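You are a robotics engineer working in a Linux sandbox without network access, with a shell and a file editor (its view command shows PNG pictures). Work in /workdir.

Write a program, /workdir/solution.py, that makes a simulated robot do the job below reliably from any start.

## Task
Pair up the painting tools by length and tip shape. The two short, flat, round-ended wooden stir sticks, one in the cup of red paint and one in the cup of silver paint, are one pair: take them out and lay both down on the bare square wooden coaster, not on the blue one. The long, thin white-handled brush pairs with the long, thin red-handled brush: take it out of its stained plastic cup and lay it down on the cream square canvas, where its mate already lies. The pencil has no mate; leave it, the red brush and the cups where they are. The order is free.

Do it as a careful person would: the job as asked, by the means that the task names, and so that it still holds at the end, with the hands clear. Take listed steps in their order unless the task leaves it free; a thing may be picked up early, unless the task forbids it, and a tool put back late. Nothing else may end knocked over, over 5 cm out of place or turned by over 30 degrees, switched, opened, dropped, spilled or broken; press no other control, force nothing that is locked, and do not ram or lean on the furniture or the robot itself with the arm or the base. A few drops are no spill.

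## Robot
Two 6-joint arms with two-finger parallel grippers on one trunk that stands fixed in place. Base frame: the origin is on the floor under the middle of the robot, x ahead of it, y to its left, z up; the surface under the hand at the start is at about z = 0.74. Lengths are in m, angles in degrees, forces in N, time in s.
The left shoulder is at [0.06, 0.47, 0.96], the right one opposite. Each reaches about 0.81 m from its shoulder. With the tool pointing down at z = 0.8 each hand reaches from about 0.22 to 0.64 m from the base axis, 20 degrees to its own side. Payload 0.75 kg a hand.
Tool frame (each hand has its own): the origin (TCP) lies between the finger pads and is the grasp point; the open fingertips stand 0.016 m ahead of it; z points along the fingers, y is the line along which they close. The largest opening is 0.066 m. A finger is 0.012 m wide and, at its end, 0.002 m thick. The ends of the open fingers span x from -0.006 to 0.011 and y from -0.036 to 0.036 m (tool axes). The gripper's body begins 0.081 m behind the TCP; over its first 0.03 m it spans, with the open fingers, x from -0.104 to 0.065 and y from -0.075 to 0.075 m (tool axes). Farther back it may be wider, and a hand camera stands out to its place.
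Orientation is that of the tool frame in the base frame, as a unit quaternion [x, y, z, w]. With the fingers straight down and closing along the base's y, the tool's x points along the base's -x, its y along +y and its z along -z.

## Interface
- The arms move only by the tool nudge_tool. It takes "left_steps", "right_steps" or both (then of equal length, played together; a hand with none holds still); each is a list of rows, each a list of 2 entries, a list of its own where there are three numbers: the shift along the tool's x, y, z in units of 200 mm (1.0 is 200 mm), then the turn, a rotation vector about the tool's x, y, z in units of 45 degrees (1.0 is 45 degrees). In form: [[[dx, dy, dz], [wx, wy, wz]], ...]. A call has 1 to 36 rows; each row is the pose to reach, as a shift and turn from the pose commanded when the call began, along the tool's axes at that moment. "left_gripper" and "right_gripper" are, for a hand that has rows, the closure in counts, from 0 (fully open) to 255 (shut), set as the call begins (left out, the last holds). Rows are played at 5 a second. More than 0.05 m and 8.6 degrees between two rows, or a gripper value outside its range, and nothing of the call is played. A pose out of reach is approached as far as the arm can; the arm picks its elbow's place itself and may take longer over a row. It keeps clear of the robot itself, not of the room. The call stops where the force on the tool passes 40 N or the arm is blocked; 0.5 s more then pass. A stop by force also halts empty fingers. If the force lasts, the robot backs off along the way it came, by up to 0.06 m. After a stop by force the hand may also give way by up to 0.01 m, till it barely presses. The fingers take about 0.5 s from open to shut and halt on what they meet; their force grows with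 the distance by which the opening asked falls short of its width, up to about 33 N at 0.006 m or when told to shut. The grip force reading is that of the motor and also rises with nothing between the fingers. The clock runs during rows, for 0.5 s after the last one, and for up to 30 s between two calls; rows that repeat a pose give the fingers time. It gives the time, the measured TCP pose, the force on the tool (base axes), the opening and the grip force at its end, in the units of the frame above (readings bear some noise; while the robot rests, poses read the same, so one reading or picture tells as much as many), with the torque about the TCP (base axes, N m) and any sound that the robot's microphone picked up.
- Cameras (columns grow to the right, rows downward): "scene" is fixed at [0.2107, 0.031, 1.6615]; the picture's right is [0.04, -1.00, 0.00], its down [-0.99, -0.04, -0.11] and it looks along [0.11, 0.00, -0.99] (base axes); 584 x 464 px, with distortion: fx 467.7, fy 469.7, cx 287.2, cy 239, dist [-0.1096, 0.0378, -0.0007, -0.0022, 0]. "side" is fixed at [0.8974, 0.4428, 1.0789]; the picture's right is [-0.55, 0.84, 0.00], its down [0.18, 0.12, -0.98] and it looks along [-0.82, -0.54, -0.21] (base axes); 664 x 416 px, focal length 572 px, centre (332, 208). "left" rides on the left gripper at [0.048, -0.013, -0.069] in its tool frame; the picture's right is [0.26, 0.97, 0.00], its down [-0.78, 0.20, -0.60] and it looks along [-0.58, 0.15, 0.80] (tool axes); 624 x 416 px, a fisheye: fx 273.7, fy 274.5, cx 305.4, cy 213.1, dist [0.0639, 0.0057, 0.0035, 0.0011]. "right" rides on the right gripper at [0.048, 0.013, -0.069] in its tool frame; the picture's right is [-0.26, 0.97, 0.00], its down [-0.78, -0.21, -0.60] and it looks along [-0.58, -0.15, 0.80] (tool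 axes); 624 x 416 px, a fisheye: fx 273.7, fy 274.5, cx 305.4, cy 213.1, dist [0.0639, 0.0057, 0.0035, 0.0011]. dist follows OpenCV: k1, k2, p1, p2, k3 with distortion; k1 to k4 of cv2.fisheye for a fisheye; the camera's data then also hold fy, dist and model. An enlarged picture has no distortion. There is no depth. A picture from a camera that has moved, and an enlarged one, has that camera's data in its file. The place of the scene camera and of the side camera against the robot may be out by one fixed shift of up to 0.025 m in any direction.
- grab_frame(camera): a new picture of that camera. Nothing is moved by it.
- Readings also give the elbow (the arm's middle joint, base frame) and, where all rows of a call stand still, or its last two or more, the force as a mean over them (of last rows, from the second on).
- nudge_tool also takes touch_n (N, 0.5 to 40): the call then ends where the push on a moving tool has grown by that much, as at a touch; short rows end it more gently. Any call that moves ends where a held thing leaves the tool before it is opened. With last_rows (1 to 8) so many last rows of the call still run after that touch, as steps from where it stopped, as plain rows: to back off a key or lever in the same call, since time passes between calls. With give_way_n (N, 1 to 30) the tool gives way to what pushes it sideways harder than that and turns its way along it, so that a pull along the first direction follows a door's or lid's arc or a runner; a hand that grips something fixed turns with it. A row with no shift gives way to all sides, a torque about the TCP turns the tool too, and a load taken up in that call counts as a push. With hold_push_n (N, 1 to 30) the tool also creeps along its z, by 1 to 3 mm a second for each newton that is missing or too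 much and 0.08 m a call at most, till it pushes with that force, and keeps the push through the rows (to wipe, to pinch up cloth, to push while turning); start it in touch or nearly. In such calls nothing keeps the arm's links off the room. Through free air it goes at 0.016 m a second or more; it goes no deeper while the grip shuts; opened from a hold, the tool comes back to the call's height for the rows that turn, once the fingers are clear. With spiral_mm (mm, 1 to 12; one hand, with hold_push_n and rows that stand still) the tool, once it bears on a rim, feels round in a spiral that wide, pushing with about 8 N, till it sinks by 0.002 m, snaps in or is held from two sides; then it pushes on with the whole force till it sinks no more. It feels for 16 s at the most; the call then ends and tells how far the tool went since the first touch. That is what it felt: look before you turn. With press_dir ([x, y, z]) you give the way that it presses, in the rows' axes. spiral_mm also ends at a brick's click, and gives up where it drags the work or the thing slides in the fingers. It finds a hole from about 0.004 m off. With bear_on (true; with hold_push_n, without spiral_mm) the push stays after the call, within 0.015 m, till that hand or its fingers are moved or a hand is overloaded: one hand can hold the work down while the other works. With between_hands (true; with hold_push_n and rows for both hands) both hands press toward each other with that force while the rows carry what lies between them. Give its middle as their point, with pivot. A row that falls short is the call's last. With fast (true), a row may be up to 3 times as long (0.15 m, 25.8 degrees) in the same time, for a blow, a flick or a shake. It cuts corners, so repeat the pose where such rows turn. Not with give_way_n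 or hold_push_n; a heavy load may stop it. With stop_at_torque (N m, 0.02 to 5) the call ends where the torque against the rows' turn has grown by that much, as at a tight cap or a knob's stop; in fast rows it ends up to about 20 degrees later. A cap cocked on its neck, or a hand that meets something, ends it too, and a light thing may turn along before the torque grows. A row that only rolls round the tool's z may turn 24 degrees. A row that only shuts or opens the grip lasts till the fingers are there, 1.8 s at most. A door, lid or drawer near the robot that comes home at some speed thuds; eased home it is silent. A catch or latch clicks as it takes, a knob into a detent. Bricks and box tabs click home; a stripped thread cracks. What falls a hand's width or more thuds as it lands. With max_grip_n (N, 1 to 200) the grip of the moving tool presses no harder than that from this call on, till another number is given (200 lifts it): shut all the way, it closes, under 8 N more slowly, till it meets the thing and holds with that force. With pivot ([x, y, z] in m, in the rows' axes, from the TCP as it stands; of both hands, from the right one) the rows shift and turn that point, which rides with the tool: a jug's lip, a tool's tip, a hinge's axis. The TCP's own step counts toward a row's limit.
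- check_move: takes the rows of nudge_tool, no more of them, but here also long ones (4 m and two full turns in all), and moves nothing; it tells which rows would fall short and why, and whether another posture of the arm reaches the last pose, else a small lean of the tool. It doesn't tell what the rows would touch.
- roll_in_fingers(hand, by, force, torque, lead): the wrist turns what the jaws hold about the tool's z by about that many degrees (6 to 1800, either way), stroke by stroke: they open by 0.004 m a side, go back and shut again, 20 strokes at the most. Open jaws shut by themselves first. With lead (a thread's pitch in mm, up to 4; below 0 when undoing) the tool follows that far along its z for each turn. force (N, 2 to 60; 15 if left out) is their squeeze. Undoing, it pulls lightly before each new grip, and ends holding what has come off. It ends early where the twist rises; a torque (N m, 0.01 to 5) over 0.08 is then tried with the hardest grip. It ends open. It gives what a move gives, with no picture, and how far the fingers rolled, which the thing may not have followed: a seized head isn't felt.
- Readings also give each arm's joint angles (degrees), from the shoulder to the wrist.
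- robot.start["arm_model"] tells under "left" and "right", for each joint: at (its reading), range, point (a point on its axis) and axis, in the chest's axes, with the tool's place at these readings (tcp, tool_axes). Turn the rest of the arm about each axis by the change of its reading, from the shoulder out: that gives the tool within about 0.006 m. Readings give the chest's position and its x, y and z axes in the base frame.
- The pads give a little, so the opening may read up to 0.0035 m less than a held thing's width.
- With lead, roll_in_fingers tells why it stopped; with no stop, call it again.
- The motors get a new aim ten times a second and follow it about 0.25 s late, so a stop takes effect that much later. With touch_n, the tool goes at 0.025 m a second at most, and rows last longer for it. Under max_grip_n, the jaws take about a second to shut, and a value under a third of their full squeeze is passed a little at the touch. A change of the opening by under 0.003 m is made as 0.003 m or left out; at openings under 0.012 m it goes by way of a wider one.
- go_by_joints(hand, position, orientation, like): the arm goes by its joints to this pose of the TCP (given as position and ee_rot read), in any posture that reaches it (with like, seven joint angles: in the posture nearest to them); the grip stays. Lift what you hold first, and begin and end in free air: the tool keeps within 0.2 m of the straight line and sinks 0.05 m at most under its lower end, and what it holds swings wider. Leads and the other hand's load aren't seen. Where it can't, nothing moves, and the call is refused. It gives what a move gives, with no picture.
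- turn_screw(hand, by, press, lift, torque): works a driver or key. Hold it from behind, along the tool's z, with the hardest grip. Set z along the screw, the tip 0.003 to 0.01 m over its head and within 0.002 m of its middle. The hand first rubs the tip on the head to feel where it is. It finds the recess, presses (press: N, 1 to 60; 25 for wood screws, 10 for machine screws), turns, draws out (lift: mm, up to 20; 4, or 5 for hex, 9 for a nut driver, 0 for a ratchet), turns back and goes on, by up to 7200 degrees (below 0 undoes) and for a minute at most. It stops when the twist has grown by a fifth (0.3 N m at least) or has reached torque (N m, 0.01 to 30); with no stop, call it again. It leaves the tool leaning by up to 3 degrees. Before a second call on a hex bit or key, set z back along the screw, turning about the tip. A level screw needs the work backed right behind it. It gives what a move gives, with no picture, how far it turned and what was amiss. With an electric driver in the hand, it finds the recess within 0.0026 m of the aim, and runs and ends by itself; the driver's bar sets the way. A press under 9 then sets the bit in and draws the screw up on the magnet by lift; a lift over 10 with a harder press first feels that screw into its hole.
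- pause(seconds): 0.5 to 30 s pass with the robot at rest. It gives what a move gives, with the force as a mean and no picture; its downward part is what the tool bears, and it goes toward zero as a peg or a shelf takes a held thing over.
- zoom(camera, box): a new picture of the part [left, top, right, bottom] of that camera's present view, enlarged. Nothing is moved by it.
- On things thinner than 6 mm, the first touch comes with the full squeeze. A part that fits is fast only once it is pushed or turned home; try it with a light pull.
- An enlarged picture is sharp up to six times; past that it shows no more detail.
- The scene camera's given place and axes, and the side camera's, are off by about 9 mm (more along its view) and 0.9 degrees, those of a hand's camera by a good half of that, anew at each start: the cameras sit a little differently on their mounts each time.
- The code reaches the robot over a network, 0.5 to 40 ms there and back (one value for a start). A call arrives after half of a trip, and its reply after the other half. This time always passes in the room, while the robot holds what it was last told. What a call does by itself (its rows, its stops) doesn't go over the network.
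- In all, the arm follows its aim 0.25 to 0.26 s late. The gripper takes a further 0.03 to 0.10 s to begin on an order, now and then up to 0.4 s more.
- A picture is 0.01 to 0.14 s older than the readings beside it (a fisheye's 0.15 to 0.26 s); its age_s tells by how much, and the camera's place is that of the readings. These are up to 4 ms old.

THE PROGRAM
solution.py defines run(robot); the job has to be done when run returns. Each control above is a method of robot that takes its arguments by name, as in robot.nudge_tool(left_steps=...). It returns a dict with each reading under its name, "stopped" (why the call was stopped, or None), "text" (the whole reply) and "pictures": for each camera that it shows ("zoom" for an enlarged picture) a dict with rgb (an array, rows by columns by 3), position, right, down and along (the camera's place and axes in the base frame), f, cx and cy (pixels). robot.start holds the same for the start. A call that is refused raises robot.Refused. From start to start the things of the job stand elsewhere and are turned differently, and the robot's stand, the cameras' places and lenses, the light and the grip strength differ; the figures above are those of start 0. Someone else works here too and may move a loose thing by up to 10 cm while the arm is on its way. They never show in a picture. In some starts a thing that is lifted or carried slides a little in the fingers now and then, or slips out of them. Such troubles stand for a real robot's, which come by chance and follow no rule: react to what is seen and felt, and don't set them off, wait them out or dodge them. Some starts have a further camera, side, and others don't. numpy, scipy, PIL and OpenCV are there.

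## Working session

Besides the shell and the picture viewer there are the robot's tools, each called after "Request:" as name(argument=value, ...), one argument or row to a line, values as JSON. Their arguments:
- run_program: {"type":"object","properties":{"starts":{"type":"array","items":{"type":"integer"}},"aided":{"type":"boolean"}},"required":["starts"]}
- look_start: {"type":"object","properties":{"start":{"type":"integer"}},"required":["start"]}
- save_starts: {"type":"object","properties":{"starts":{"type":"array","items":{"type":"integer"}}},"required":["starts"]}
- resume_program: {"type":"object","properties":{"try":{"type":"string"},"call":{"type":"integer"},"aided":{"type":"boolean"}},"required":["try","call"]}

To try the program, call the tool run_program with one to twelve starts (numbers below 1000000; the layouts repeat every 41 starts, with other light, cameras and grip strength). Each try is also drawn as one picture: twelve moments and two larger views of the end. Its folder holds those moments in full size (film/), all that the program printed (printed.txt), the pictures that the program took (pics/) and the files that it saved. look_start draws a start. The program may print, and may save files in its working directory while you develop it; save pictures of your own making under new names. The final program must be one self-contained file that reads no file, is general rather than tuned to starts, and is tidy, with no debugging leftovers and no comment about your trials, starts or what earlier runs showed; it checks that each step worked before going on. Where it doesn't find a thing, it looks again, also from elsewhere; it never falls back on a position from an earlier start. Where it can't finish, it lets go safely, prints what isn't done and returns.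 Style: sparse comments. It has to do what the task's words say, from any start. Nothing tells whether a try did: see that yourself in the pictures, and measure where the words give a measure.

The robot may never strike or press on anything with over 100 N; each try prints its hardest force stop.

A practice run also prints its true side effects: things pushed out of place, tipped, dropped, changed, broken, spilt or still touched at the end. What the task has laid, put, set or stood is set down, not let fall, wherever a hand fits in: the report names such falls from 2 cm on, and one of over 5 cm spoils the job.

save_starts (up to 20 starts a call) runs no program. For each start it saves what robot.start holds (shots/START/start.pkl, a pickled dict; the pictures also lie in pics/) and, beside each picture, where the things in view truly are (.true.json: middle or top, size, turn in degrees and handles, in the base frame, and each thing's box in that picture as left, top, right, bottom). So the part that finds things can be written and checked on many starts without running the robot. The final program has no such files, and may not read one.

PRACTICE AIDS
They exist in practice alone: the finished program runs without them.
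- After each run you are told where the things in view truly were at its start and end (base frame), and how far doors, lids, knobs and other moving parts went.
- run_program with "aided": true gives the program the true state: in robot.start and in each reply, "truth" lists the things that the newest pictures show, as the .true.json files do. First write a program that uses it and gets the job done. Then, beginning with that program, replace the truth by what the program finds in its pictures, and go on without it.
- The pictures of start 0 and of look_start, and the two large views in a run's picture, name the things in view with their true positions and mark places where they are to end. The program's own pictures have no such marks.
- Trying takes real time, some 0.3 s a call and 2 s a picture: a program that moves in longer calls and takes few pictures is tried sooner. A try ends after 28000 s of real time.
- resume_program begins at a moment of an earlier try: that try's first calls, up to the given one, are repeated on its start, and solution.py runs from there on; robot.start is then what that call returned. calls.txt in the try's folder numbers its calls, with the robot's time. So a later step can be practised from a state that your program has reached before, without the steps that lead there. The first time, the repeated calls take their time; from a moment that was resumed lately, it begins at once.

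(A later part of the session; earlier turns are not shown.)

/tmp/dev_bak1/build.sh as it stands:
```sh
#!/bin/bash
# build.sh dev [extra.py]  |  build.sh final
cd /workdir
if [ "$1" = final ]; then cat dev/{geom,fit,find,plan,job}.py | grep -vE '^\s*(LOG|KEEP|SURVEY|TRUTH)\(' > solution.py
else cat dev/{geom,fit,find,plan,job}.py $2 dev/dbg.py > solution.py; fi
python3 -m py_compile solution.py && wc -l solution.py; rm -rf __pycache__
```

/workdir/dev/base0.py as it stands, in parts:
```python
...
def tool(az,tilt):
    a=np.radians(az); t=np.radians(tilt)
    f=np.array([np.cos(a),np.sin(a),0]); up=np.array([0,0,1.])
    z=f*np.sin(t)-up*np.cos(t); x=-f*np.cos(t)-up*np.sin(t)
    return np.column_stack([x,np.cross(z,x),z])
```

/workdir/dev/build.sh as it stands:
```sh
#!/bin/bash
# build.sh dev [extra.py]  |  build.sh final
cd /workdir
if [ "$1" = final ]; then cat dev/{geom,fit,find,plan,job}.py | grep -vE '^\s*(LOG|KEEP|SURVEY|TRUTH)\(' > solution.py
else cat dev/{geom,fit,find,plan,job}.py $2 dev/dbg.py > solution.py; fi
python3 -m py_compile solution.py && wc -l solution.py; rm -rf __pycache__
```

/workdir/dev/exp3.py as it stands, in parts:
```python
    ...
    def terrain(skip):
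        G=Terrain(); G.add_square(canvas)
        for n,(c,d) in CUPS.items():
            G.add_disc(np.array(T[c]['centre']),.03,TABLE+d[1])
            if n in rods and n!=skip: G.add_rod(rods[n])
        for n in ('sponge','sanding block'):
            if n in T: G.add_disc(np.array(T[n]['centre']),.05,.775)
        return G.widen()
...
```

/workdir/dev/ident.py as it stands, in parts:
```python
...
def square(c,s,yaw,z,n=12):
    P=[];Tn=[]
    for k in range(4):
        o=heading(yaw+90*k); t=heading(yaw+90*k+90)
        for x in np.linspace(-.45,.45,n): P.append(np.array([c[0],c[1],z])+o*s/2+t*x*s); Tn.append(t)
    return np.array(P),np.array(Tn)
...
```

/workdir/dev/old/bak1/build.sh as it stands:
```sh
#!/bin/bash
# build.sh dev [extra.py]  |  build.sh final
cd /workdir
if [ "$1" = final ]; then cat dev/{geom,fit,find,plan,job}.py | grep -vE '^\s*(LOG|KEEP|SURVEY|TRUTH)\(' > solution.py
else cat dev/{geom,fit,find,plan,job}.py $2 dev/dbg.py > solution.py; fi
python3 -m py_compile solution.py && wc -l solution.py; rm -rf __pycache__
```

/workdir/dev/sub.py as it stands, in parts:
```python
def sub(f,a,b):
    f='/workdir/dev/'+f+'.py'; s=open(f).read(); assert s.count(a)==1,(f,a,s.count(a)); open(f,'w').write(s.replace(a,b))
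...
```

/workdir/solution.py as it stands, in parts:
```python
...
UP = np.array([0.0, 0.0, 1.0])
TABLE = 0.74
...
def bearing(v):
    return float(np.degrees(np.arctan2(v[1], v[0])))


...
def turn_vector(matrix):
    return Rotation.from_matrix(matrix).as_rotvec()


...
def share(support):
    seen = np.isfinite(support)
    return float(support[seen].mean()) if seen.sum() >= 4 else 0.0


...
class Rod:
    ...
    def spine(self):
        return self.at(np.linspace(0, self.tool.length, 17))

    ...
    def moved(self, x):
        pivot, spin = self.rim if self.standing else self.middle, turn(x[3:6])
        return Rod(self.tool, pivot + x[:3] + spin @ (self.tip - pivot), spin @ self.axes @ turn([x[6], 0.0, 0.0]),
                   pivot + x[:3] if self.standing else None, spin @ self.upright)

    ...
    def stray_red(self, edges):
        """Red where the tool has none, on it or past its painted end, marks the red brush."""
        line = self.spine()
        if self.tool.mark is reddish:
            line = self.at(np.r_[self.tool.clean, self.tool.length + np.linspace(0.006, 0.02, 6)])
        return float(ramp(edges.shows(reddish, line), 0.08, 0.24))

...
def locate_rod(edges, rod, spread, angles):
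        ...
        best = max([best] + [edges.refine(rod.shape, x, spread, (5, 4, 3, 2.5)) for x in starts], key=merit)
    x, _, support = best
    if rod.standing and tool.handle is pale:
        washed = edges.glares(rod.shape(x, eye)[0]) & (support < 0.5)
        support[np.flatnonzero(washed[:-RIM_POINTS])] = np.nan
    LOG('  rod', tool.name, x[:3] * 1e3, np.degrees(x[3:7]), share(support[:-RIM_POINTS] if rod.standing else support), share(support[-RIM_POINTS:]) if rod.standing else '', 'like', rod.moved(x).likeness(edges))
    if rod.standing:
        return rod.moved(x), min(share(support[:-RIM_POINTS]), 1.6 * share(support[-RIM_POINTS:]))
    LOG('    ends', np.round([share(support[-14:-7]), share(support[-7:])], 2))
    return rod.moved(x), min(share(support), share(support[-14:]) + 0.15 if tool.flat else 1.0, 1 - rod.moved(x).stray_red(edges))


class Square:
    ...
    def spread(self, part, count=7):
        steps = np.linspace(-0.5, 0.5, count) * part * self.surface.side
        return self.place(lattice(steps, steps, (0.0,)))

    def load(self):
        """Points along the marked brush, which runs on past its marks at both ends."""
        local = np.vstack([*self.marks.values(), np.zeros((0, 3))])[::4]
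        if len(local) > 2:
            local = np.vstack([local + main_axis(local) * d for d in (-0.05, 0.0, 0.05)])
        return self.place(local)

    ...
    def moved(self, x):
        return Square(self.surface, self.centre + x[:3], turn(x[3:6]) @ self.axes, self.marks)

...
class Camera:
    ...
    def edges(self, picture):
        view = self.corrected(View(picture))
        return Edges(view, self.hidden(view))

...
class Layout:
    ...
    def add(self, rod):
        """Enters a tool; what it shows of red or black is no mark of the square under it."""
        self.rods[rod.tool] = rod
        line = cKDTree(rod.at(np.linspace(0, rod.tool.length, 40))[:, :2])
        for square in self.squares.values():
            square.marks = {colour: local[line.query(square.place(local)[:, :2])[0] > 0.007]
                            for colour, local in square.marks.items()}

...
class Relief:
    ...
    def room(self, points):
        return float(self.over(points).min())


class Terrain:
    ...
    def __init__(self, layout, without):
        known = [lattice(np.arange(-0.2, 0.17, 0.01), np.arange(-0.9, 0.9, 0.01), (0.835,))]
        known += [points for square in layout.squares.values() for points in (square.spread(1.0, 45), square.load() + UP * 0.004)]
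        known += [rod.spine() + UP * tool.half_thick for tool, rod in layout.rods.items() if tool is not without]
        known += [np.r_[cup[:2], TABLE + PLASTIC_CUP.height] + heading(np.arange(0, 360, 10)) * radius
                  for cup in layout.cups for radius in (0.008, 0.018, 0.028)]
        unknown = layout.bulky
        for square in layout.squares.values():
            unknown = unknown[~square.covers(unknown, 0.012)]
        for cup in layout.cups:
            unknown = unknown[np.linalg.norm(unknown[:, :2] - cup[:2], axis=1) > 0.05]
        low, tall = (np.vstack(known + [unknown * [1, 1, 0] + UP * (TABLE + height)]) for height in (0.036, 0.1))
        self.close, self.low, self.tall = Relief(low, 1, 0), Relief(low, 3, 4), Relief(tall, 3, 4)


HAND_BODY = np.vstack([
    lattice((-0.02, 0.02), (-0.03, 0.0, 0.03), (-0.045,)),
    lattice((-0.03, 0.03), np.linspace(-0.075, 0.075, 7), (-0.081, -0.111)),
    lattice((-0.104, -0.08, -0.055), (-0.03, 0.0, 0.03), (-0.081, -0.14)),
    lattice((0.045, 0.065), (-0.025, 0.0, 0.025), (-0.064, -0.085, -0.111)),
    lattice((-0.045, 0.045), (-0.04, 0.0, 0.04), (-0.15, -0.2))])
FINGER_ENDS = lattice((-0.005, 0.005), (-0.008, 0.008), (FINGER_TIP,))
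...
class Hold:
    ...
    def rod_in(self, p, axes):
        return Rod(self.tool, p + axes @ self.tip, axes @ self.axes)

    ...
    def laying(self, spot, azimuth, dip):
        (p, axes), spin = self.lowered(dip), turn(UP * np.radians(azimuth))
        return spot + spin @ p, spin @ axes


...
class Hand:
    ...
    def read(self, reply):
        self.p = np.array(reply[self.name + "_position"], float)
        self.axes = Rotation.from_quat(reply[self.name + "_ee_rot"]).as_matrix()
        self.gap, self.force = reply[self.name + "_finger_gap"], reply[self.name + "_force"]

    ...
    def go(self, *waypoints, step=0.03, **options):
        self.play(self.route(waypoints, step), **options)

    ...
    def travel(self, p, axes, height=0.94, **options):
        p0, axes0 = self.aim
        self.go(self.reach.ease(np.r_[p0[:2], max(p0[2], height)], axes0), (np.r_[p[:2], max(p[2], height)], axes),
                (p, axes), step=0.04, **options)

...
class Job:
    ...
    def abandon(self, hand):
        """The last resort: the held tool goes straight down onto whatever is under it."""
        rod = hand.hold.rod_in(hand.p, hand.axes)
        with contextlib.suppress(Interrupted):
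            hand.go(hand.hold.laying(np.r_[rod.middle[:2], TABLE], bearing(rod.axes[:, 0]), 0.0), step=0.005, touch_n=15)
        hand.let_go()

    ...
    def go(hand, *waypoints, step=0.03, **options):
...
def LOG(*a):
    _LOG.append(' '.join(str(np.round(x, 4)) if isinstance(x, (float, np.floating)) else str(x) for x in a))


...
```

```bash
cd /workdir; cat dev/find.py; cat dev/dbg.py dev/drops.py
```

```text
class Overhead:
    """A view redrawn as from straight above, true for things at the height of centre."""

    def __init__(self, edges, centre, reach, cell=0.0025):
        n = np.ceil(np.broadcast_to(reach, 2) / cell).astype(int)
        fine = np.dstack(np.mgrid[-2 * n[0]:2 * n[0] + 2, -2 * n[1]:2 * n[1] + 2, 0:1][..., 0])
        points = centre + (fine - [0.5, 0.5, 0.0]) * cell / 2
        pixels = edges.view.project(points)
        size = (2 * n[1] + 1, 2 * n[0] + 1)
        self.cell, self.points = cell, cv2.resize(points, size, interpolation=cv2.INTER_AREA)
        self.image = cv2.resize(sample(edges.sharp, pixels), size, interpolation=cv2.INTER_AREA)
        self.changed = sample(edges.changed, pixels[::2, ::2])
        self.seen = cv2.erode(edges.open_at(pixels)[::2, ::2].astype(np.float32), np.ones((3, 3), np.uint8))
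        gx, gy = (cv2.Sobel(self.image, cv2.CV_32F, *order) / 8 for order in ((0, 1), (1, 0)))
        self.grain = cv2.GaussianBlur(grain_of(gx, gy, 0.025) * self.seen[..., None], (0, 0), 0.8)

    def mean(self, field, offsets, weights=1.0):
        """For each cell, the mean of field at these offsets from it."""
        cells = np.rint(offsets[:, :2] / self.cell).astype(int)
        n = np.abs(cells).max()
        kernel = np.zeros((2 * n + 1, 2 * n + 1), np.float32)
        np.add.at(kernel, tuple((cells + n).T), weights / len(cells))
        return cv2.filter2D((field * self.seen).astype(np.float32), -1, kernel, borderType=cv2.BORDER_CONSTANT)

    def edged(self, offsets, tangents):
        return sum(self.mean(self.grain[..., k], offsets, grain_along(tangents)[:, k]) for k in (0, 1))

    def peaks(self, score, azimuths, keep, apart):
        """The best places for a pattern, as (score, place, azimuth)."""
        best, which = np.full(self.seen.shape, -np.inf), np.zeros(self.seen.shape)
        for azimuth in azimuths:
            scores = score(azimuth)
            which[scores > best] = azimuth
            best = np.maximum(best, scores)
        rows, cols = np.nonzero(best == ndimage.maximum_filter(best, 2 * int(apart / self.cell) + 1))
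        return [(best[rows[k], cols[k]], self.points[rows[k], cols[k]], which[rows[k], cols[k]])
                for k in np.argsort(-best[rows, cols])[:keep]]


WORK_MIDDLE, WORK_REACH = np.array([0.5, 0.0, 0.0]), (0.33, 0.62)


def workspace(frame, z):
    return Overhead(frame, WORK_MIDDLE + UP * z, WORK_REACH)


def guess_squares(top, surface, azimuths, keep):
    colour = surface.colour(top.image)
    brush = cv2.dilate(reddish(top.image), np.ones((5, 5), np.uint8))

    def score(azimuth):
        square = Square(surface, np.zeros(3), turn(UP * np.radians(azimuth)))
        points, tangents, outward = square.sides()
        inner = top.mean(colour, square.spread(0.86, 15))
        if surface is COASTER:
            return top.edged(points, tangents) + 0.6 * inner - 0.4 * top.mean(colour, points + outward * 0.009)
        return top.edged(points, tangents) + 0.4 * inner + 0.2 * ramp(top.mean(brush, square.spread(0.9, 21)), 0, 0.02)

    return [(value, Square(surface, place, turn(UP * np.radians(azimuth))))
            for value, place, azimuth in top.peaks(score, azimuths, keep, 0.03)]


def fit_square(edges, square, spread, angle):
    """Gives the fitted square, and the support for each of its sides (0 where hidden)."""
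    spread = np.r_[spread, np.radians([angle, angle, 5.0])]
    depths = [np.r_[unit(square.centre - edges.view.origin) * d * spread[2], np.zeros(3)] for d in (0.0, -1.0, 1.0)]
    x, _, support = max((edges.refine(square.shape, x, spread, (22, 14, 9, 6, 4, 3, 2.5)) for x in depths),
                        key=itemgetter(1))
    sides = np.array([share(side) for side in np.split(support, 4)])
    LOG('  square', square.surface.name, square.centre, x[:3] * 1e3, np.degrees(x[3:]), sides, edges.shows(square.surface.colour, square.moved(x).spread(0.8)))
    return square.moved(x), sides


def find_square(camera, frame, surface):
    """Gives the square and a close-up of it in which it lies at its true height."""
    best, found = 2.9, None
    for value, guess in guess_squares(workspace(frame, surface.top), surface, np.arange(0, 90, 3.0), 5):
        LOG('  guess', surface.name, value, guess.centre)
        if value < 0.5 or best > 3.4:
            break
        edges = camera.close_up(guess.spread(1.0, 2), 0.035)
        square, sides = fit_square(edges, guess, [0.008, 0.008, 0.015], camera.doubt)
        quality = sides.sum() + 2 * min(sides.min(), 0.25)
        if quality > best and square.looks_right(edges, surface.colour):
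            best, found = quality, (square, edges)
    if not found:
        return None, None
    square, edges = found
    centre, level = edges.view.at_height(square.centre, surface.top), levelling(square.axes[:, 2])
    edges.view.origin = centre + level @ (edges.view.origin - square.centre)
    edges.view.axes = level @ edges.view.axes
    square = Square(surface, centre, level @ square.axes)
    if surface is CANVAS:
        square.marks = find_marks(edges, square)
    return square, edges


def refind_coaster(camera, coaster):
    """The coaster as a hand camera sees it from just above, levelled about the hand. Also gives that turn."""
    frame, p = camera.frame(), camera.hand.p
    azimuths, fits = bearing(coaster.axes[:, 0]) + np.arange(-44, 46, 4.0), []
    for height in (-0.009, 0.0, 0.009, 0.018):
        for _, guess in guess_squares(Overhead(frame, coaster.centre + UP * height, 0.14, 0.002), COASTER, azimuths, 2):
            fitted, sides = fit_square(frame, guess, [0.008, 0.008, 0.008], camera.doubt)
            corner = np.minimum(sides, np.roll(sides, 1)).max()
            if corner > 0.45 and sides.sum() > 1.4 and fitted.looks_right(frame, tan):
                border = frame.shows(wooden, fitted.centre + 0.95 * (fitted.sides()[0] - fitted.centre))
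                fits.append((sides.sum() + 1.5 * border - 20 * abs(fitted.centre[2] - coaster.centre[2]), fitted))
    if not fits:
        return None, None
    fitted = max(fits, key=itemgetter(0))[1]
    level = levelling(fitted.axes[:, 2])
    return Square(COASTER, p + level @ (fitted.centre - p), level @ fitted.axes, coaster.marks), level


def find_marks(edges, canvas):
    """The red and the black parts of the brush that lies on the canvas, in the canvas's axes."""
    top = Overhead(edges, canvas.centre + UP * 0.004, 0.14, 0.002)
    over = (top.seen > 0) & canvas.covers(top.points, -0.008)
    return {colour: canvas.local(top.points[over & (colour(top.image) > 0.6)]) for colour in (reddish, sooty)}


def refind_canvas(camera, canvas):
    """From just above, the canvas's pale edges hardly show, so it is placed by the brush on it."""
    top = Overhead(camera.frame(), canvas.centre + UP * 0.004, 0.17, 0.002)
    matched = seen = np.zeros_like(top.seen)
    for colour, local in canvas.marks.items():
        if len(local):
            field = cv2.dilate(colour(top.image), np.ones((3, 3), np.uint8))
            matched = matched + top.mean(field - 0.7 * ndimage.uniform_filter(field, 15), local @ canvas.axes.T)
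            seen = seen + top.mean(top.seen, local @ canvas.axes.T)
    distance = np.linalg.norm(top.points - canvas.centre, axis=2)
    cell = np.unravel_index(np.argmax(matched - 0.25 * seen - 2.0 * distance), distance.shape)
    LOG('  marks', top.points[cell] - canvas.centre, matched[cell], seen[cell])
    if matched[cell] < max(0.12, 0.3 * seen[cell]):
        return None, None
    return Square(CANVAS, top.points[cell] - UP * 0.004, canvas.axes, canvas.marks), np.eye(3)


def find_cups(frame):
    """Round rims of a cup's size, each with how much it shows of every tool's paint."""
    top = workspace(frame, TABLE + PAPER_CUP.height)
    radial = heading(np.arange(0, 360, 5.0))
    rims = top.edged(np.vstack([radial * 0.024, radial * 0.027]), np.tile(np.cross(UP, radial), (2, 1)))
    cups = []
    for value, place, _ in top.peaks(lambda _: rims, (0,), 20, 0.04):
        inside = place + np.vstack([radial * 0.008, radial * 0.016])
        cups.append((value, place, {tool: max(frame.shows(tool.paint, inside - UP * depth) for depth in (0.0, 0.045))
                                    for tool in TOOLS}))
    LOG('  cups', [(round(float(v), 2), p[:2].round(3).tolist(), np.round(list(c.values()), 1).tolist()) for v, p, c in cups])
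    return cups


def rank_cups(cups, tool):
    scores = [(value + 0.6 * np.sqrt(paints[tool]) - 0.3 * (max(paints.values()) - paints[tool]), place)
              for value, place, paints in cups]
    return sorted(scores, key=itemgetter(0), reverse=True)


def seek_standing(camera, cups, tool):
    """Like the other searches, yields what might be the tool as (quality, rod)."""
    for _, place in rank_cups(cups, tool)[:4]:
        tips = np.array([Rod.leaning(tool, place, azimuth).tip for azimuth in range(0, 360, 45)])
        edges = camera.close_up(np.vstack([tips, place]), 0.012)
        rod, support = locate_rod(edges, Rod.leaning(tool, place, 0.0), [0.006, 0.006, 0.02],
                                  (camera.doubt + 1.0, camera.doubt + 1.0, 150.0))
        paint = edges.shows(tool.paint, rod.rim + heading(np.arange(0, 360, 10)) * 0.013) if tool.flat else 1.0
        rim = edges.view.at_height(rod.rim, TABLE + tool.cup.height)
        yield min(support * np.sqrt(rod.likeness(edges)), paint + 0.3), Rod.leaning(tool, rim, bearing(rod.axes[:, 0]))


def guess_lying(top, tool, keep):
    handle, mark = tool.handle(top.image), tool.mark(top.image)
    stray = reddish(top.image) * (tool.mark is not reddish)

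    def score(azimuth):
        rod = Rod.through(tool, np.zeros(3), azimuth, 0.0)
        points, tangents, _ = tool.outline(rod.tip, rod.axes, UP, tool.length)
        marked, side = rod.at(tool.marked), rod.axes[:, 1] * 0.0095
        contrast = top.mean(mark, np.vstack([marked, marked + side, marked - side]),
                            np.repeat([3.0, -1.5, -1.5], len(marked)))
        return ((top.edged(points, tangents) + 0.5 * contrast - 2 * top.mean(stray, rod.spine())).clip(min=0.0)
                * (0.2 + 0.8 * top.mean(handle, rod.at(tool.clean)))
                * (0.2 + 0.8 * ramp(top.mean(top.changed, rod.spine()), 0.1, 0.5)))

    guesses = top.peaks(score, np.arange(0, 360, 5.0), keep, 0.012)
    LOG('  lying?', tool.name, [(round(float(v), 2), p[:2].round(3).tolist(), int(a)) for v, p, a in guesses])
    return [Rod.through(tool, place, azimuth, 0.0) for value, place, azimuth in guesses if value > 0.25]


def resting(view, rod, squares):
    """The pose of a tool seen along these lines of sight: flat on a square or the table, or propped on a square."""
    tool, line = rod.tool, rod.at(np.linspace(0, rod.tool.length, 41))
    heights = np.full(2, TABLE + tool.half_thick)
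    for square in squares:
        over = square.covers(np.array([view.at_height(point, square.surface.top) for point in line]))
        if over[20]:
            heights[:] = square.surface.top + tool.half_thick
            break
        if over.any():
            k = np.flatnonzero(over)
            end, run = (0, 40 - k[-1]) if k[0] < 20 else (1, k[0])
            heights[end] += (square.surface.top - TABLE) * 40 / run
    return Rod.between(tool, view.at_height(line[0], heights[0]), view.at_height(line[-1], heights[1]))


def judge_lying(edges, guess, squares, spread, angles):
    rod, support = locate_rod(edges, guess, spread, angles)
    return support * np.sqrt(rod.likeness(edges)), resting(edges.view, rod, squares)


def seek_laid(square, edges, tool):
    top = Overhead(edges, square.centre + UP * tool.half_thick, square.surface.side / 2 + 0.07, 0.0015)
    for guess in guess_lying(top, tool, 3):
        yield judge_lying(edges, guess, [square], [0.003, 0.003, 0.004], (2.0, 2.0, 2.0))


def seek_lying(camera, frame, tool, squares):
    for guess in guess_lying(workspace(frame, TABLE + 0.01), tool, 8):
        yield judge_lying(camera.close_up(guess.extent(), 0.03), guess, squares, [0.005, 0.005, 0.025], (6.0, 6.0, 3.0))


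def likeliest(candidates):
    best, found = 0.62, None
    for quality, rod in candidates:
        LOG('  candidate', rod.tool.name, rod.standing, rod.middle, round(bearing(rod.axes[:, 0])), round(np.degrees(np.arcsin(-rod.axes[2, 0]))), quality)
        if quality > best:
            best, found = quality, rod
        if best > 0.75:
            break
    return found


def find_clutter(frame):
    """Points where something other than the bare table shows: all of them, and those of bulky things."""
    top = workspace(frame, TABLE + 0.02)
    busy = ((pale(top.image) < 0.4) & (top.seen > 0)).astype(np.uint8)
    disc = cv2.getStructuringElement(cv2.MORPH_ELLIPSE, (9, 9))
    bulky = cv2.morphologyEx(cv2.morphologyEx(busy, cv2.MORPH_CLOSE, np.ones((3, 3), np.uint8)), cv2.MORPH_OPEN, disc)
    return top.points[(busy > 0) | (top.seen == 0)], top.points[bulky > 0]


class Camera:
    """The fixed camera, shifted to agree with what the hands have measured."""

    doubt = 1.0

    def __init__(self, robot, name):
        self.robot, self.name = robot, name
        self.lens = View(robot.start["pictures"][name])
        self.shift = np.zeros(3)

    def stated(self):
        return copy.copy(self.lens)

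    def corrected(self, view):
        view.origin = view.origin + self.shift
        return view

    def hidden(self, view):
        return None

    def edges(self, picture):
        view = self.corrected(View(picture))
        return Edges(view, self.hidden(view))

    def frame(self):
        return self.edges(self.robot.grab_frame(camera=self.name)["pictures"][self.name])

    def close_up(self, points, border):
        """An enlarged picture round these points."""
        view = self.corrected(self.stated())
        pixels = view.project(np.vstack([points + sign * border * view.axes[:, k] for sign in (-1, 1) for k in (0, 1)]))
        low, high, size = pixels.min(0), pixels.max(0), np.array([view.w, view.h])
        half = np.clip((high - low).max() / 2, view.w / 12, 190)
        middle = np.clip((low + high) / 2, half, size - half)
        box = [int(v) for v in np.r_[middle - half, middle + half]]
        return self.edges(self.robot.zoom(camera=self.name, box=box)["pictures"]["zoom"])


class HandCamera(Camera):
    """A hand's camera, placed where the fingers show it to be."""

    doubt = 4.0

    def __init__(self, robot, hand):
        super().__init__(robot, hand.name)
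        self.hand, self.mount, self.certainty = hand, np.zeros(6), 0.0
        self.seat = hand.axes.T @ (self.lens.origin - hand.p), hand.axes.T @ self.lens.axes

    def stated(self):
        view = copy.copy(self.lens)
        view.origin, view.axes = self.hand.p + self.hand.axes @ self.seat[0], self.hand.axes @ self.seat[1]
        return view

    def corrected(self, view):
        view.origin = view.origin + self.hand.axes @ self.mount[:3]
        view.axes = turn(self.hand.axes @ self.mount[3:]) @ view.axes
        return view

    def hidden(self, view):
        return finger_mask(view, self.hand.p, self.hand.axes, self.hand.gap)

    def calibrate(self):
        if self.certainty < 0.8 and self.hand.gap > OPEN - 0.002:
            view = View(self.robot.grab_frame(camera=self.name)["pictures"][self.name])
            mount, certainty = fit_mount(view, self.hand.p, self.hand.axes)
            LOG('  mount', mount[:3] * 1e3, certainty)
            if certainty > max(self.certainty, 0.55):
                self.mount, self.certainty = mount, certainty


import pickle, time, os
np.set_printoptions(precision=3, suppress=True, linewidth=200)
_LOG, _KEPT, _TRUTH, _ROBOT = [], [], {}, []
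_NAMES = {'white brush': 'art brush', 'silver stir stick': 'silver stir stick', 'red stir stick': 'red stir stick', 'wooden coaster': 'square coaster', 'canvas': 'stretched canvas'}


def LOG(*a):
    _LOG.append(' '.join(str(np.round(x, 4)) if isinstance(x, (float, np.floating)) else str(x) for x in a))


def KEEP(tag, hand):
    _KEPT[-1].update(tag=tag, hand=hand and hand.name, p=hand and hand.p, axes=hand and hand.axes, gap=hand and hand.gap, mount=hand and hand.camera.mount)


def SURVEY(job):
    L = job.layout
    for k, v in list(L.squares.items()) + list(L.rods.items()):
        c = v.centre if isinstance(v, Square) else v.middle
        t = _TRUTH.get(_NAMES[k.name])
        LOG('SEEN', k.name, c, round(bearing(v.axes[:, 0])), getattr(v, 'standing', ''), isinstance(v, Rod) and L.done(k), *(('err', (c - t['centre']) * 1e3, t['yaw'], t['tilt']) if t else ()))


def TRUTH(tag, hand, hold):
    if _TRUTH and _NAMES[hold.tool.name] in _TRUTH:
        _ROBOT[0].grab_frame(camera='scene'); _KEPT.pop()
        t = _TRUTH[_NAMES[hold.tool.name]]; rod = hold.rod_in(hand.p, hand.axes)
        LOG('TRUTH', tag, t['centre'], t['yaw'], t['tilt'], t.get('foot_top_z'), 'exp', rod.middle, round(bearing(rod.axes[:, 0]) - 90), round(np.degrees(np.arccos(-rod.axes[2, 0]))), 'across', round(wrap(t['yaw'] - bearing(hand.axes[:, 1]), 180)))


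class _Spy:
    def __init__(s, robot):
        s._r = robot; s.start = robot.start; s.Refused = robot.Refused; s.n = 0; s.read = robot.start
        if robot.start.get('time_s', 0) > 1 or 'arm_model' not in robot.start:
            s.start = dict(pickle.load(open('/workdir/shots/0/start.pkl', 'rb')), **robot.pause(seconds=0.5))
            s.start['pictures'] = {c: robot.grab_frame(camera=c)['pictures'][c] for c in ('scene', 'left', 'right')}
            init = Job.__init__
            def again(self, r):
                init(self, r); self.handled = set(TOOLS)
            Job.__init__ = again
    def __getattr__(s, name):
        def call(**kw):
            r = getattr(s._r, name)(**kw); s.n += 1
            for t in r.get('truth') or []: _TRUTH[t['name']] = t
            if 'left_position' in r: s.read = r
            if r.get('stopped') or 'sound' in r.get('text', '') or 'short' in r.get('text', ''): _LOG.append('TEXT ' + ' | '.join(l for l in r['text'].split('\n') if not l.startswith(('left_', 'right_', 'chest', 'time_s')))[:600])
            for c, p in (r.get('pictures') or {}).items():
                _KEPT.append(dict(pic=p, cam=kw.get('camera'), zoom=name == 'zoom', n=s.n, tag='', truth=dict(_TRUTH), read={k: v for k, v in s.read.items() if k not in ('pictures', 'truth', 'text', 'arm_model')}))
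                _LOG.append(f'  pic {len(_KEPT) - 1} call {s.n} {name} {kw}')
            return r
        return call


_run = run


def run(robot):
    try:
        _ROBOT.append(_Spy(robot))
        _run(_ROBOT[0])
    finally:
        open('log.txt', 'w').write('\n'.join(_LOG) + '\n')
        pickle.dump(_KEPT, open('log.pkl', 'wb'))


_go, _carry, _dropped = Hand.go, Job.carry, set()


def _carry_drop(self, plan):
    tool = plan.hold.tool
    if tool in _dropped:
        return _carry(self, plan)
    _dropped.add(tool)
    rng = np.random.default_rng(int(abs(plan.hand.p[0]) * 1e4) + 1)

    def go(hand, *waypoints, step=0.03, **options):
        if len(waypoints) < 4:
            return _go(hand, *waypoints, step=step, **options)
        k = int(rng.uniform(0.1, 1.0) * len(waypoints))
        hand.play(hand.route(waypoints[:max(k, 1)], step))
        LOG('DROP', tool.name, k, len(waypoints), hand.p)
        hand.hold = None
        hand.play(hand.route(waypoints[k:k + 3], step), gap=0.02)
        raise Interrupted('test drop')
    Hand.go = go
    try:
        _carry(self, plan)
    finally:
        Hand.go = _go


Job.carry = _carry_drop
```

```bash
cd /workdir; dev/build.sh final; grep -nE 'LOG|KEEP|SURVEY|TRUTH|truth|pickle|open\(' solution.py; awk 'length>120{print FILENAME": "FNR": "length}' solution.py; python3 -m pyflakes solution.py 2>&1 | head; python3 - <<'E'
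import ast,re
src=open('/workdir/solution.py').read()
t=ast.parse(src)
names=set()
for n in ast.walk(t):
    if isinstance(n,(ast.FunctionDef,ast.ClassDef)): names.add(n.name)
    if isinstance(n,ast.Name) and isinstance(n.ctx,ast.Store): names.add(n.id)
    if isinstance(n,ast.Attribute) and isinstance(n.ctx,ast.Store): names.add(n.attr)
    if isinstance(n,ast.arg): names.add(n.arg)
    if isinstance(n,ast.alias): names.add(n.asname or n.name)
for n in sorted(names):
    if len(re.findall(r'\b'+re.escape(n)+r'\b',src))<2: print('once',n)
# unused locals
for f in ast.walk(t):
    if isinstance(f,ast.FunctionDef):
        st={n.id for n in ast.walk(f) if isinstance(n,ast.Name) and isinstance(n.ctx,ast.Store)}|{a.arg for a in f.args.args}
        ld={n.id for n in ast.walk(f) if isinstance(n,ast.Name) and isinstance(n.ctx,ast.Load)}
        u=st-ld-{'_','self'}
        if u: print(f.name,u)
E
```

```text
1629 solution.py
solution.py: 545: 130
solution.py: 1024: 130
solution.py: 1239: 124
solution.py: 1329: 132
solution.py: 1393: 125
solution.py: 1513: 124
solution.py: 1555: 121
solution.py: 1570: 121
python3.13: No module named pyflakes
scan {'score'}
hidden {'view'}
```

```bash
cd /workdir; cat dev/sub.py; for n in 545 1024 1239 1329 1393 1513 1555 1570; do sed -n "${n}p" solution.py; done; cat runs/035_start10/printed.txt; tail -60 runs/035_start10/log.txt | cut -c1-220
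```

```text
def sub(f,a,b):
    f='/workdir/dev/'+f+'.py'; s=open(f).read(); assert s.count(a)==1,(f,a,s.count(a)); open(f,'w').write(s.replace(a,b))
def between(f,a,b,new):
    f='/workdir/dev/'+f+'.py'; s=open(f).read(); assert s.count(a)==1,(f,a,s.count(a)); i=s.index(a); j=s.index(b,i); open(f,'w').write(s[:i]+new+s[j:])
    return rod.moved(x), min(share(support), share(support[-14:]) + 0.15 if tool.flat else 1.0, 1 - rod.moved(x).stray_red(edges))
        known += [points for square in layout.squares.values() for points in (square.spread(1.0, 45), square.load() + UP * 0.004)]
            if np.linalg.norm(self.aim[0] - self.p) > 0.045 or np.linalg.norm(turn_vector(self.axes.T @ self.aim[1])) > 0.2:
                    self.travel(*self.hold.laying(np.array([0.33, 0.5 * self.side, 0.86]), 90 - 90 * np.sign(self.hold.angle), 0.0))
                    edges.view.origin = edges.view.origin + layout.squares.setdefault(surface, square).centre - square.centre
        lowest = [q[2] + 0.02 - min(terrain.low.room(np.vstack([hold.rod_in(q, a).spine() - droop, q + FINGER_ENDS @ a.T])),
        taken = cKDTree(np.vstack([layout.busy] + [square.spread(1.0, 30) for square in layout.squares.values()])[:, :2])
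            hand.go(hand.hold.laying(np.r_[rod.middle[:2], TABLE], bearing(rod.axes[:, 0]), 0.0), step=0.005, touch_n=15)
white brush: test drop
white brush: the fingers missed it
silver stir stick: test drop
red stir stick: test drop
    ends [0.89 1.  ]
  move left 4 [0.447 0.026 0.763] [-2.455 -0.033  1.431] 0.4872 0.028 [-15.0, 19.1, 4.4] None 268.7
  move left 2 [0.447 0.026 0.76 ] [-2.055  0.067  2.031] 0.568 0.028 [-15.0, 19.7, 5.4] None 269.6
  move left 2 [0.448 0.025 0.758] [-1.355 -0.533  3.831] 0.3663 0.028 [-14.7, 19.3, 7.2] None 270.5
  move left 7 [0.449 0.024 0.758] [ 0.045 -1.833  3.731] 0.2479 0.0085 [-2.7, 4.2, 4.4] None 272.6
gripped 0.0085 0.0586 77.5724 0.0135
  move left 4 [0.445 0.03  0.762] [ -3.855   4.067 -22.069] 2.0998 0.0085 [5.4, -7.6, -8.4] None 274.0
  move left 4 [0.444 0.031 0.785] [ -4.755   5.067 -24.469] 2.4028 0.0085 [-0.2, 1.1, -9.1] None 275.3
PLAN lay red stir stick [0.51  0.018 0.746] 357.9949 -10.0 6.3554
carry heights [0 0 0 0 0 0]
  move left 2 [0.444 0.031 0.797] [ -5.055   4.567 -24.72 ] 2.4239 0.0085 [-3.2, 2.9, -9.6] None 276.3
  move left 8 [0.506 0.015 0.799] [-1.749 -2.586  1.65 ] 0.3838 0.0085 [-22.4, 24.5, 2.1] None 278.4
  pic 64 call 175 grab_frame {'camera': 'left'}
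  square wooden coaster [0.506 0.    0.737] [-5.474 -4.378  5.595] [ 2.979 -1.038 -1.721] [0.931 0.851 0.979 0.991] 0.8197
  square wooden coaster [ 0.598 -0.08   0.737] [ 1.807 -0.692  4.124] [-0.2    1.789  1.139] [0.    0.305 0.569 0.   ] 0.0
  square wooden coaster [0.496 0.    0.746] [ 4.5   -4.439 -3.345] [ 3.098 -1.015 -1.643] [0.923 0.848 0.983 0.99 ] 0.8203
  square wooden coaster [ 0.538 -0.13   0.746] [ 4.259 -4.059 -2.756] [6.152 2.037 1.771] [0.278 0.275 0.984 0.483] 0.1667
  square wooden coaster [0.492 0.    0.755] [  8.265  -4.226 -12.176] [ 2.899 -1.234  2.403] [0.879 0.895 0.982 0.987] 0.8165
  square wooden coaster [ 0.536 -0.134  0.755] [ 1.908 -1.704 -0.575] [-1.854  2.233  0.812] [0.248 0.2   0.325 0.516] 0.4002
  square wooden coaster [0.496 0.002 0.764] [ 5.92  -4.059 -3.923] [2.766 1.979 2.501] [0.369 0.751 0.721 0.568] 0.6248
  square wooden coaster [ 0.554 -0.144  0.764] [-1.47  -6.132  4.639] [-0.086  4.69   4.968] [0.577 0.674 0.    0.68 ] 0.7655
refound [-10.882  -3.084  -1.989] -5.5961
register [-10.882  -3.084  -1.989] [-7.372 15.024  0.   ]
  move left 3 [0.502 0.016 0.78 ] [ 1.665 -1.295  1.288] 0.7082 0.0085 [10.1, -10.8, 2.0] None 280.5
  move left 5 [0.498 0.015 0.767] [ 1.379 -1.405  3.439] 0.4707 0.0085 [-4.6, 7.0, 5.3] None 282.0
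  move left 2 [0.499 0.014 0.765] [ 1.679 -2.105  5.239] 0.6059 0.0085 [1.3, -1.5, 6.0] None 282.9
  move left 2 [0.498 0.015 0.763] [ 1.579 -1.605  7.039] 0.4997 0.0085 [-14.4, 18.1, 9.0] None 283.9
down [-0.086 -0.31   2.039] [0.501 0.014 0.744] 352.3988
  move left 2 [0.498 0.015 0.767] [-0.4  0.7 -4. ] 0.7835 0.0085 [-19.1, 23.3, 1.7] None 284.8
  move left 3 [0.498 0.015 0.767] [-0.7  0.3 -3.9] 0.6674 0.0165 [-12.2, 15.0, 1.8] None 286.1
  move left 3 [0.494 0.018 0.793] [ -4.1   4.  -27.3] 2.6878 0.0165 [-4.5, 5.6, -6.9] None 287.2
  move left 2 [0.494 0.018 0.816] [ -4.    3.5 -27.8] 2.6878 0.0165 [-2.8, 3.6, -8.9] None 288.1
  move left 21 [0.268 0.578 1.046] [-1.7 -1.9 -3.6] 1.1459 0.0655 [-7.4, -5.0, -9.3] None 293.0
  pic 65 call 185 grab_frame {'camera': 'scene'}
  cups [(0.78, [0.328, -0.11], [0.0, 1.0, 0.0]), (0.78, [0.295, 0.06], [0.0, 0.0, 1.0]), (0.62, [0.478, 0.16], [0.6, 0.0, 0.1]), (0.41, [0.535, 0.335], [0.0, 0.0, 0.0]), (0.4, [0.648, 0.52], [0.0, 0.0, 0.0]), (0.34, [0.4
  guess wooden coaster 1.0481 [ 0.495 -0.005  0.746]
  pic 66 call 186 zoom {'camera': 'scene', 'box': [258, 324, 355, 421]}
  square wooden coaster [ 0.495 -0.005  0.746] [ 2.843 -1.504 22.512] [-0.027 -0.034  1.885] [0.844 0.874 0.999 0.886] 0.8776
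  guess wooden coaster 0.5087 [0.355 0.338 0.746]
  guess canvas 1.1264 [0.302 0.268 0.776]
  pic 67 call 187 zoom {'camera': 'scene', 'box': [309, 163, 461, 316]}
  square canvas [0.302 0.268 0.776] [-0.844  1.646  1.174] [ 0.425 -0.692  0.14 ] [0.923 0.994 0.928 0.841] 0.8798
  guess canvas 0.9214 [0.287 0.055 0.776]
  lying? white brush [(1.25, [0.276, 0.321], 355), (1.09, [0.306, 0.154], 180), (0.84, [0.334, 0.264], 175)]
  rod white brush [-1.17   0.344  0.472] [-0.005 -0.052  0.588  0.   ] 0.8986  like 0.9091
    ends [0.95 0.94]
  candidate white brush False [0.275 0.321 0.78 ] -4 0 0.8568
  lying? silver stir stick [(1.08, [0.496, -0.013], 5), (0.57, [0.502, 0.032], 0), (0.57, [0.539, -0.028], 50)]
  rod silver stir stick [ 6.67  -0.254  1.189] [-0.176 -0.367  2.486 -2.451] 0.8676  like 0.8333
    ends [0.78 0.73]
  candidate silver stir stick False [ 0.502 -0.013  0.747] 8 0 0.792
  lying? red stir stick [(1.2, [0.5, 0.02], 355), (0.62, [0.503, -0.013], 10), (0.34, [0.541, -0.026], 50)]
  rod red stir stick [0.18  0.361 2.387] [-0.004  0.105  0.151 -0.157] 0.9857  like 1.0
    ends [0.94 0.99]
  candidate red stir stick False [0.5   0.021 0.747] -5 0 0.9857
SEEN wooden coaster [ 0.497 -0.005  0.746] 53  False
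SEEN canvas [0.301 0.27  0.776] 0  False
SEEN white brush [0.275 0.321 0.78 ] -4 False True
SEEN silver stir stick [ 0.502 -0.013  0.747] 8 False True
SEEN red stir stick [0.5   0.021 0.747] -5 False True
```

```bash
cd /workdir; python3 - <<'E'
exec(open('dev/sub.py').read())
sub('fit','''    LOG('    ends', np.round([share(support[-14:-7]), share(support[-7:])], 2))
    return rod.moved(x), min(share(support), share(support[-14:]) + 0.15 if tool.flat else 1.0, 1 - rod.moved(x).stray_red(edges))
''','''    LOG('    ends', np.round([share(support[-14:-7]), share(support[-7:])], 2))
    ends = share(support[-14:]) + 0.15 if tool.flat else 1.0
    return rod.moved(x), min(share(support), ends, 1 - rod.moved(x).stray_red(edges))
''')
sub('plan','''        known += [points for square in layout.squares.values() for points in (square.spread(1.0, 45), square.load() + UP * 0.004)]
''','''        for square in layout.squares.values():
            known += [square.spread(1.0, 45), square.load() + UP * 0.004]
''')
sub('job','''            if np.linalg.norm(self.aim[0] - self.p) > 0.045 or np.linalg.norm(turn_vector(self.axes.T @ self.aim[1])) > 0.2:
''','''            twist = turn_vector(self.axes.T @ self.aim[1])
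            if np.linalg.norm(self.aim[0] - self.p) > 0.045 or np.linalg.norm(twist) > 0.2:
''')
sub('job','''                    self.travel(*self.hold.laying(np.array([0.33, 0.5 * self.side, 0.86]), 90 - 90 * np.sign(self.hold.angle), 0.0))
''','''                    azimuth = 90 - 90 * np.sign(self.hold.angle)
                    self.travel(*self.hold.laying(np.array([0.33, 0.5 * self.side, 0.86]), azimuth, 0.0))
''')
sub('job','''                    edges.view.origin = edges.view.origin + layout.squares.setdefault(surface, square).centre - square.centre
                    close_ups[surface] = layout.squares[surface], edges
''','''                    mapped = layout.squares.setdefault(surface, square)
                    edges.view.origin = edges.view.origin + mapped.centre - square.centre
                    close_ups[surface] = mapped, edges
''')
sub('job','''        lowest = [q[2] + 0.02 - min(terrain.low.room(np.vstack([hold.rod_in(q, a).spine() - droop, q + FINGER_ENDS @ a.T])),
                                    terrain.tall.room(q + HAND_BODY @ a.T)) for q, a in poses]
''','''        lowest = []
        for q, a in poses:
            underside = np.vstack([hold.rod_in(q, a).spine() - droop, q + FINGER_ENDS @ a.T])
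            lowest.append(q[2] + 0.02 - min(terrain.low.room(underside), terrain.tall.room(q + HAND_BODY @ a.T)))
''')
sub('job','''        taken = cKDTree(np.vstack([layout.busy] + [square.spread(1.0, 30) for square in layout.squares.values()])[:, :2])
''','''        tops = [square.spread(1.0, 30) for square in layout.squares.values()]
        taken = cKDTree(np.vstack([layout.busy] + tops)[:, :2])
''')
sub('job','''        with contextlib.suppress(Interrupted):
            hand.go(hand.hold.laying(np.r_[rod.middle[:2], TABLE], bearing(rod.axes[:, 0]), 0.0), step=0.005, touch_n=15)
''','''        pose = hand.hold.laying(np.r_[rod.middle[:2], TABLE], bearing(rod.axes[:, 0]), 0.0)
        with contextlib.suppress(Interrupted):
            hand.go(pose, step=0.005, touch_n=15)
''')
E
dev/build.sh final; awk 'length>120{print FILENAME": "FNR": "length}' solution.py; grep -n '#' solution.py
```

```text
1638 solution.py
535:        # A lying tool's shadow has much the same outline, so the places to either side are tried too.
```

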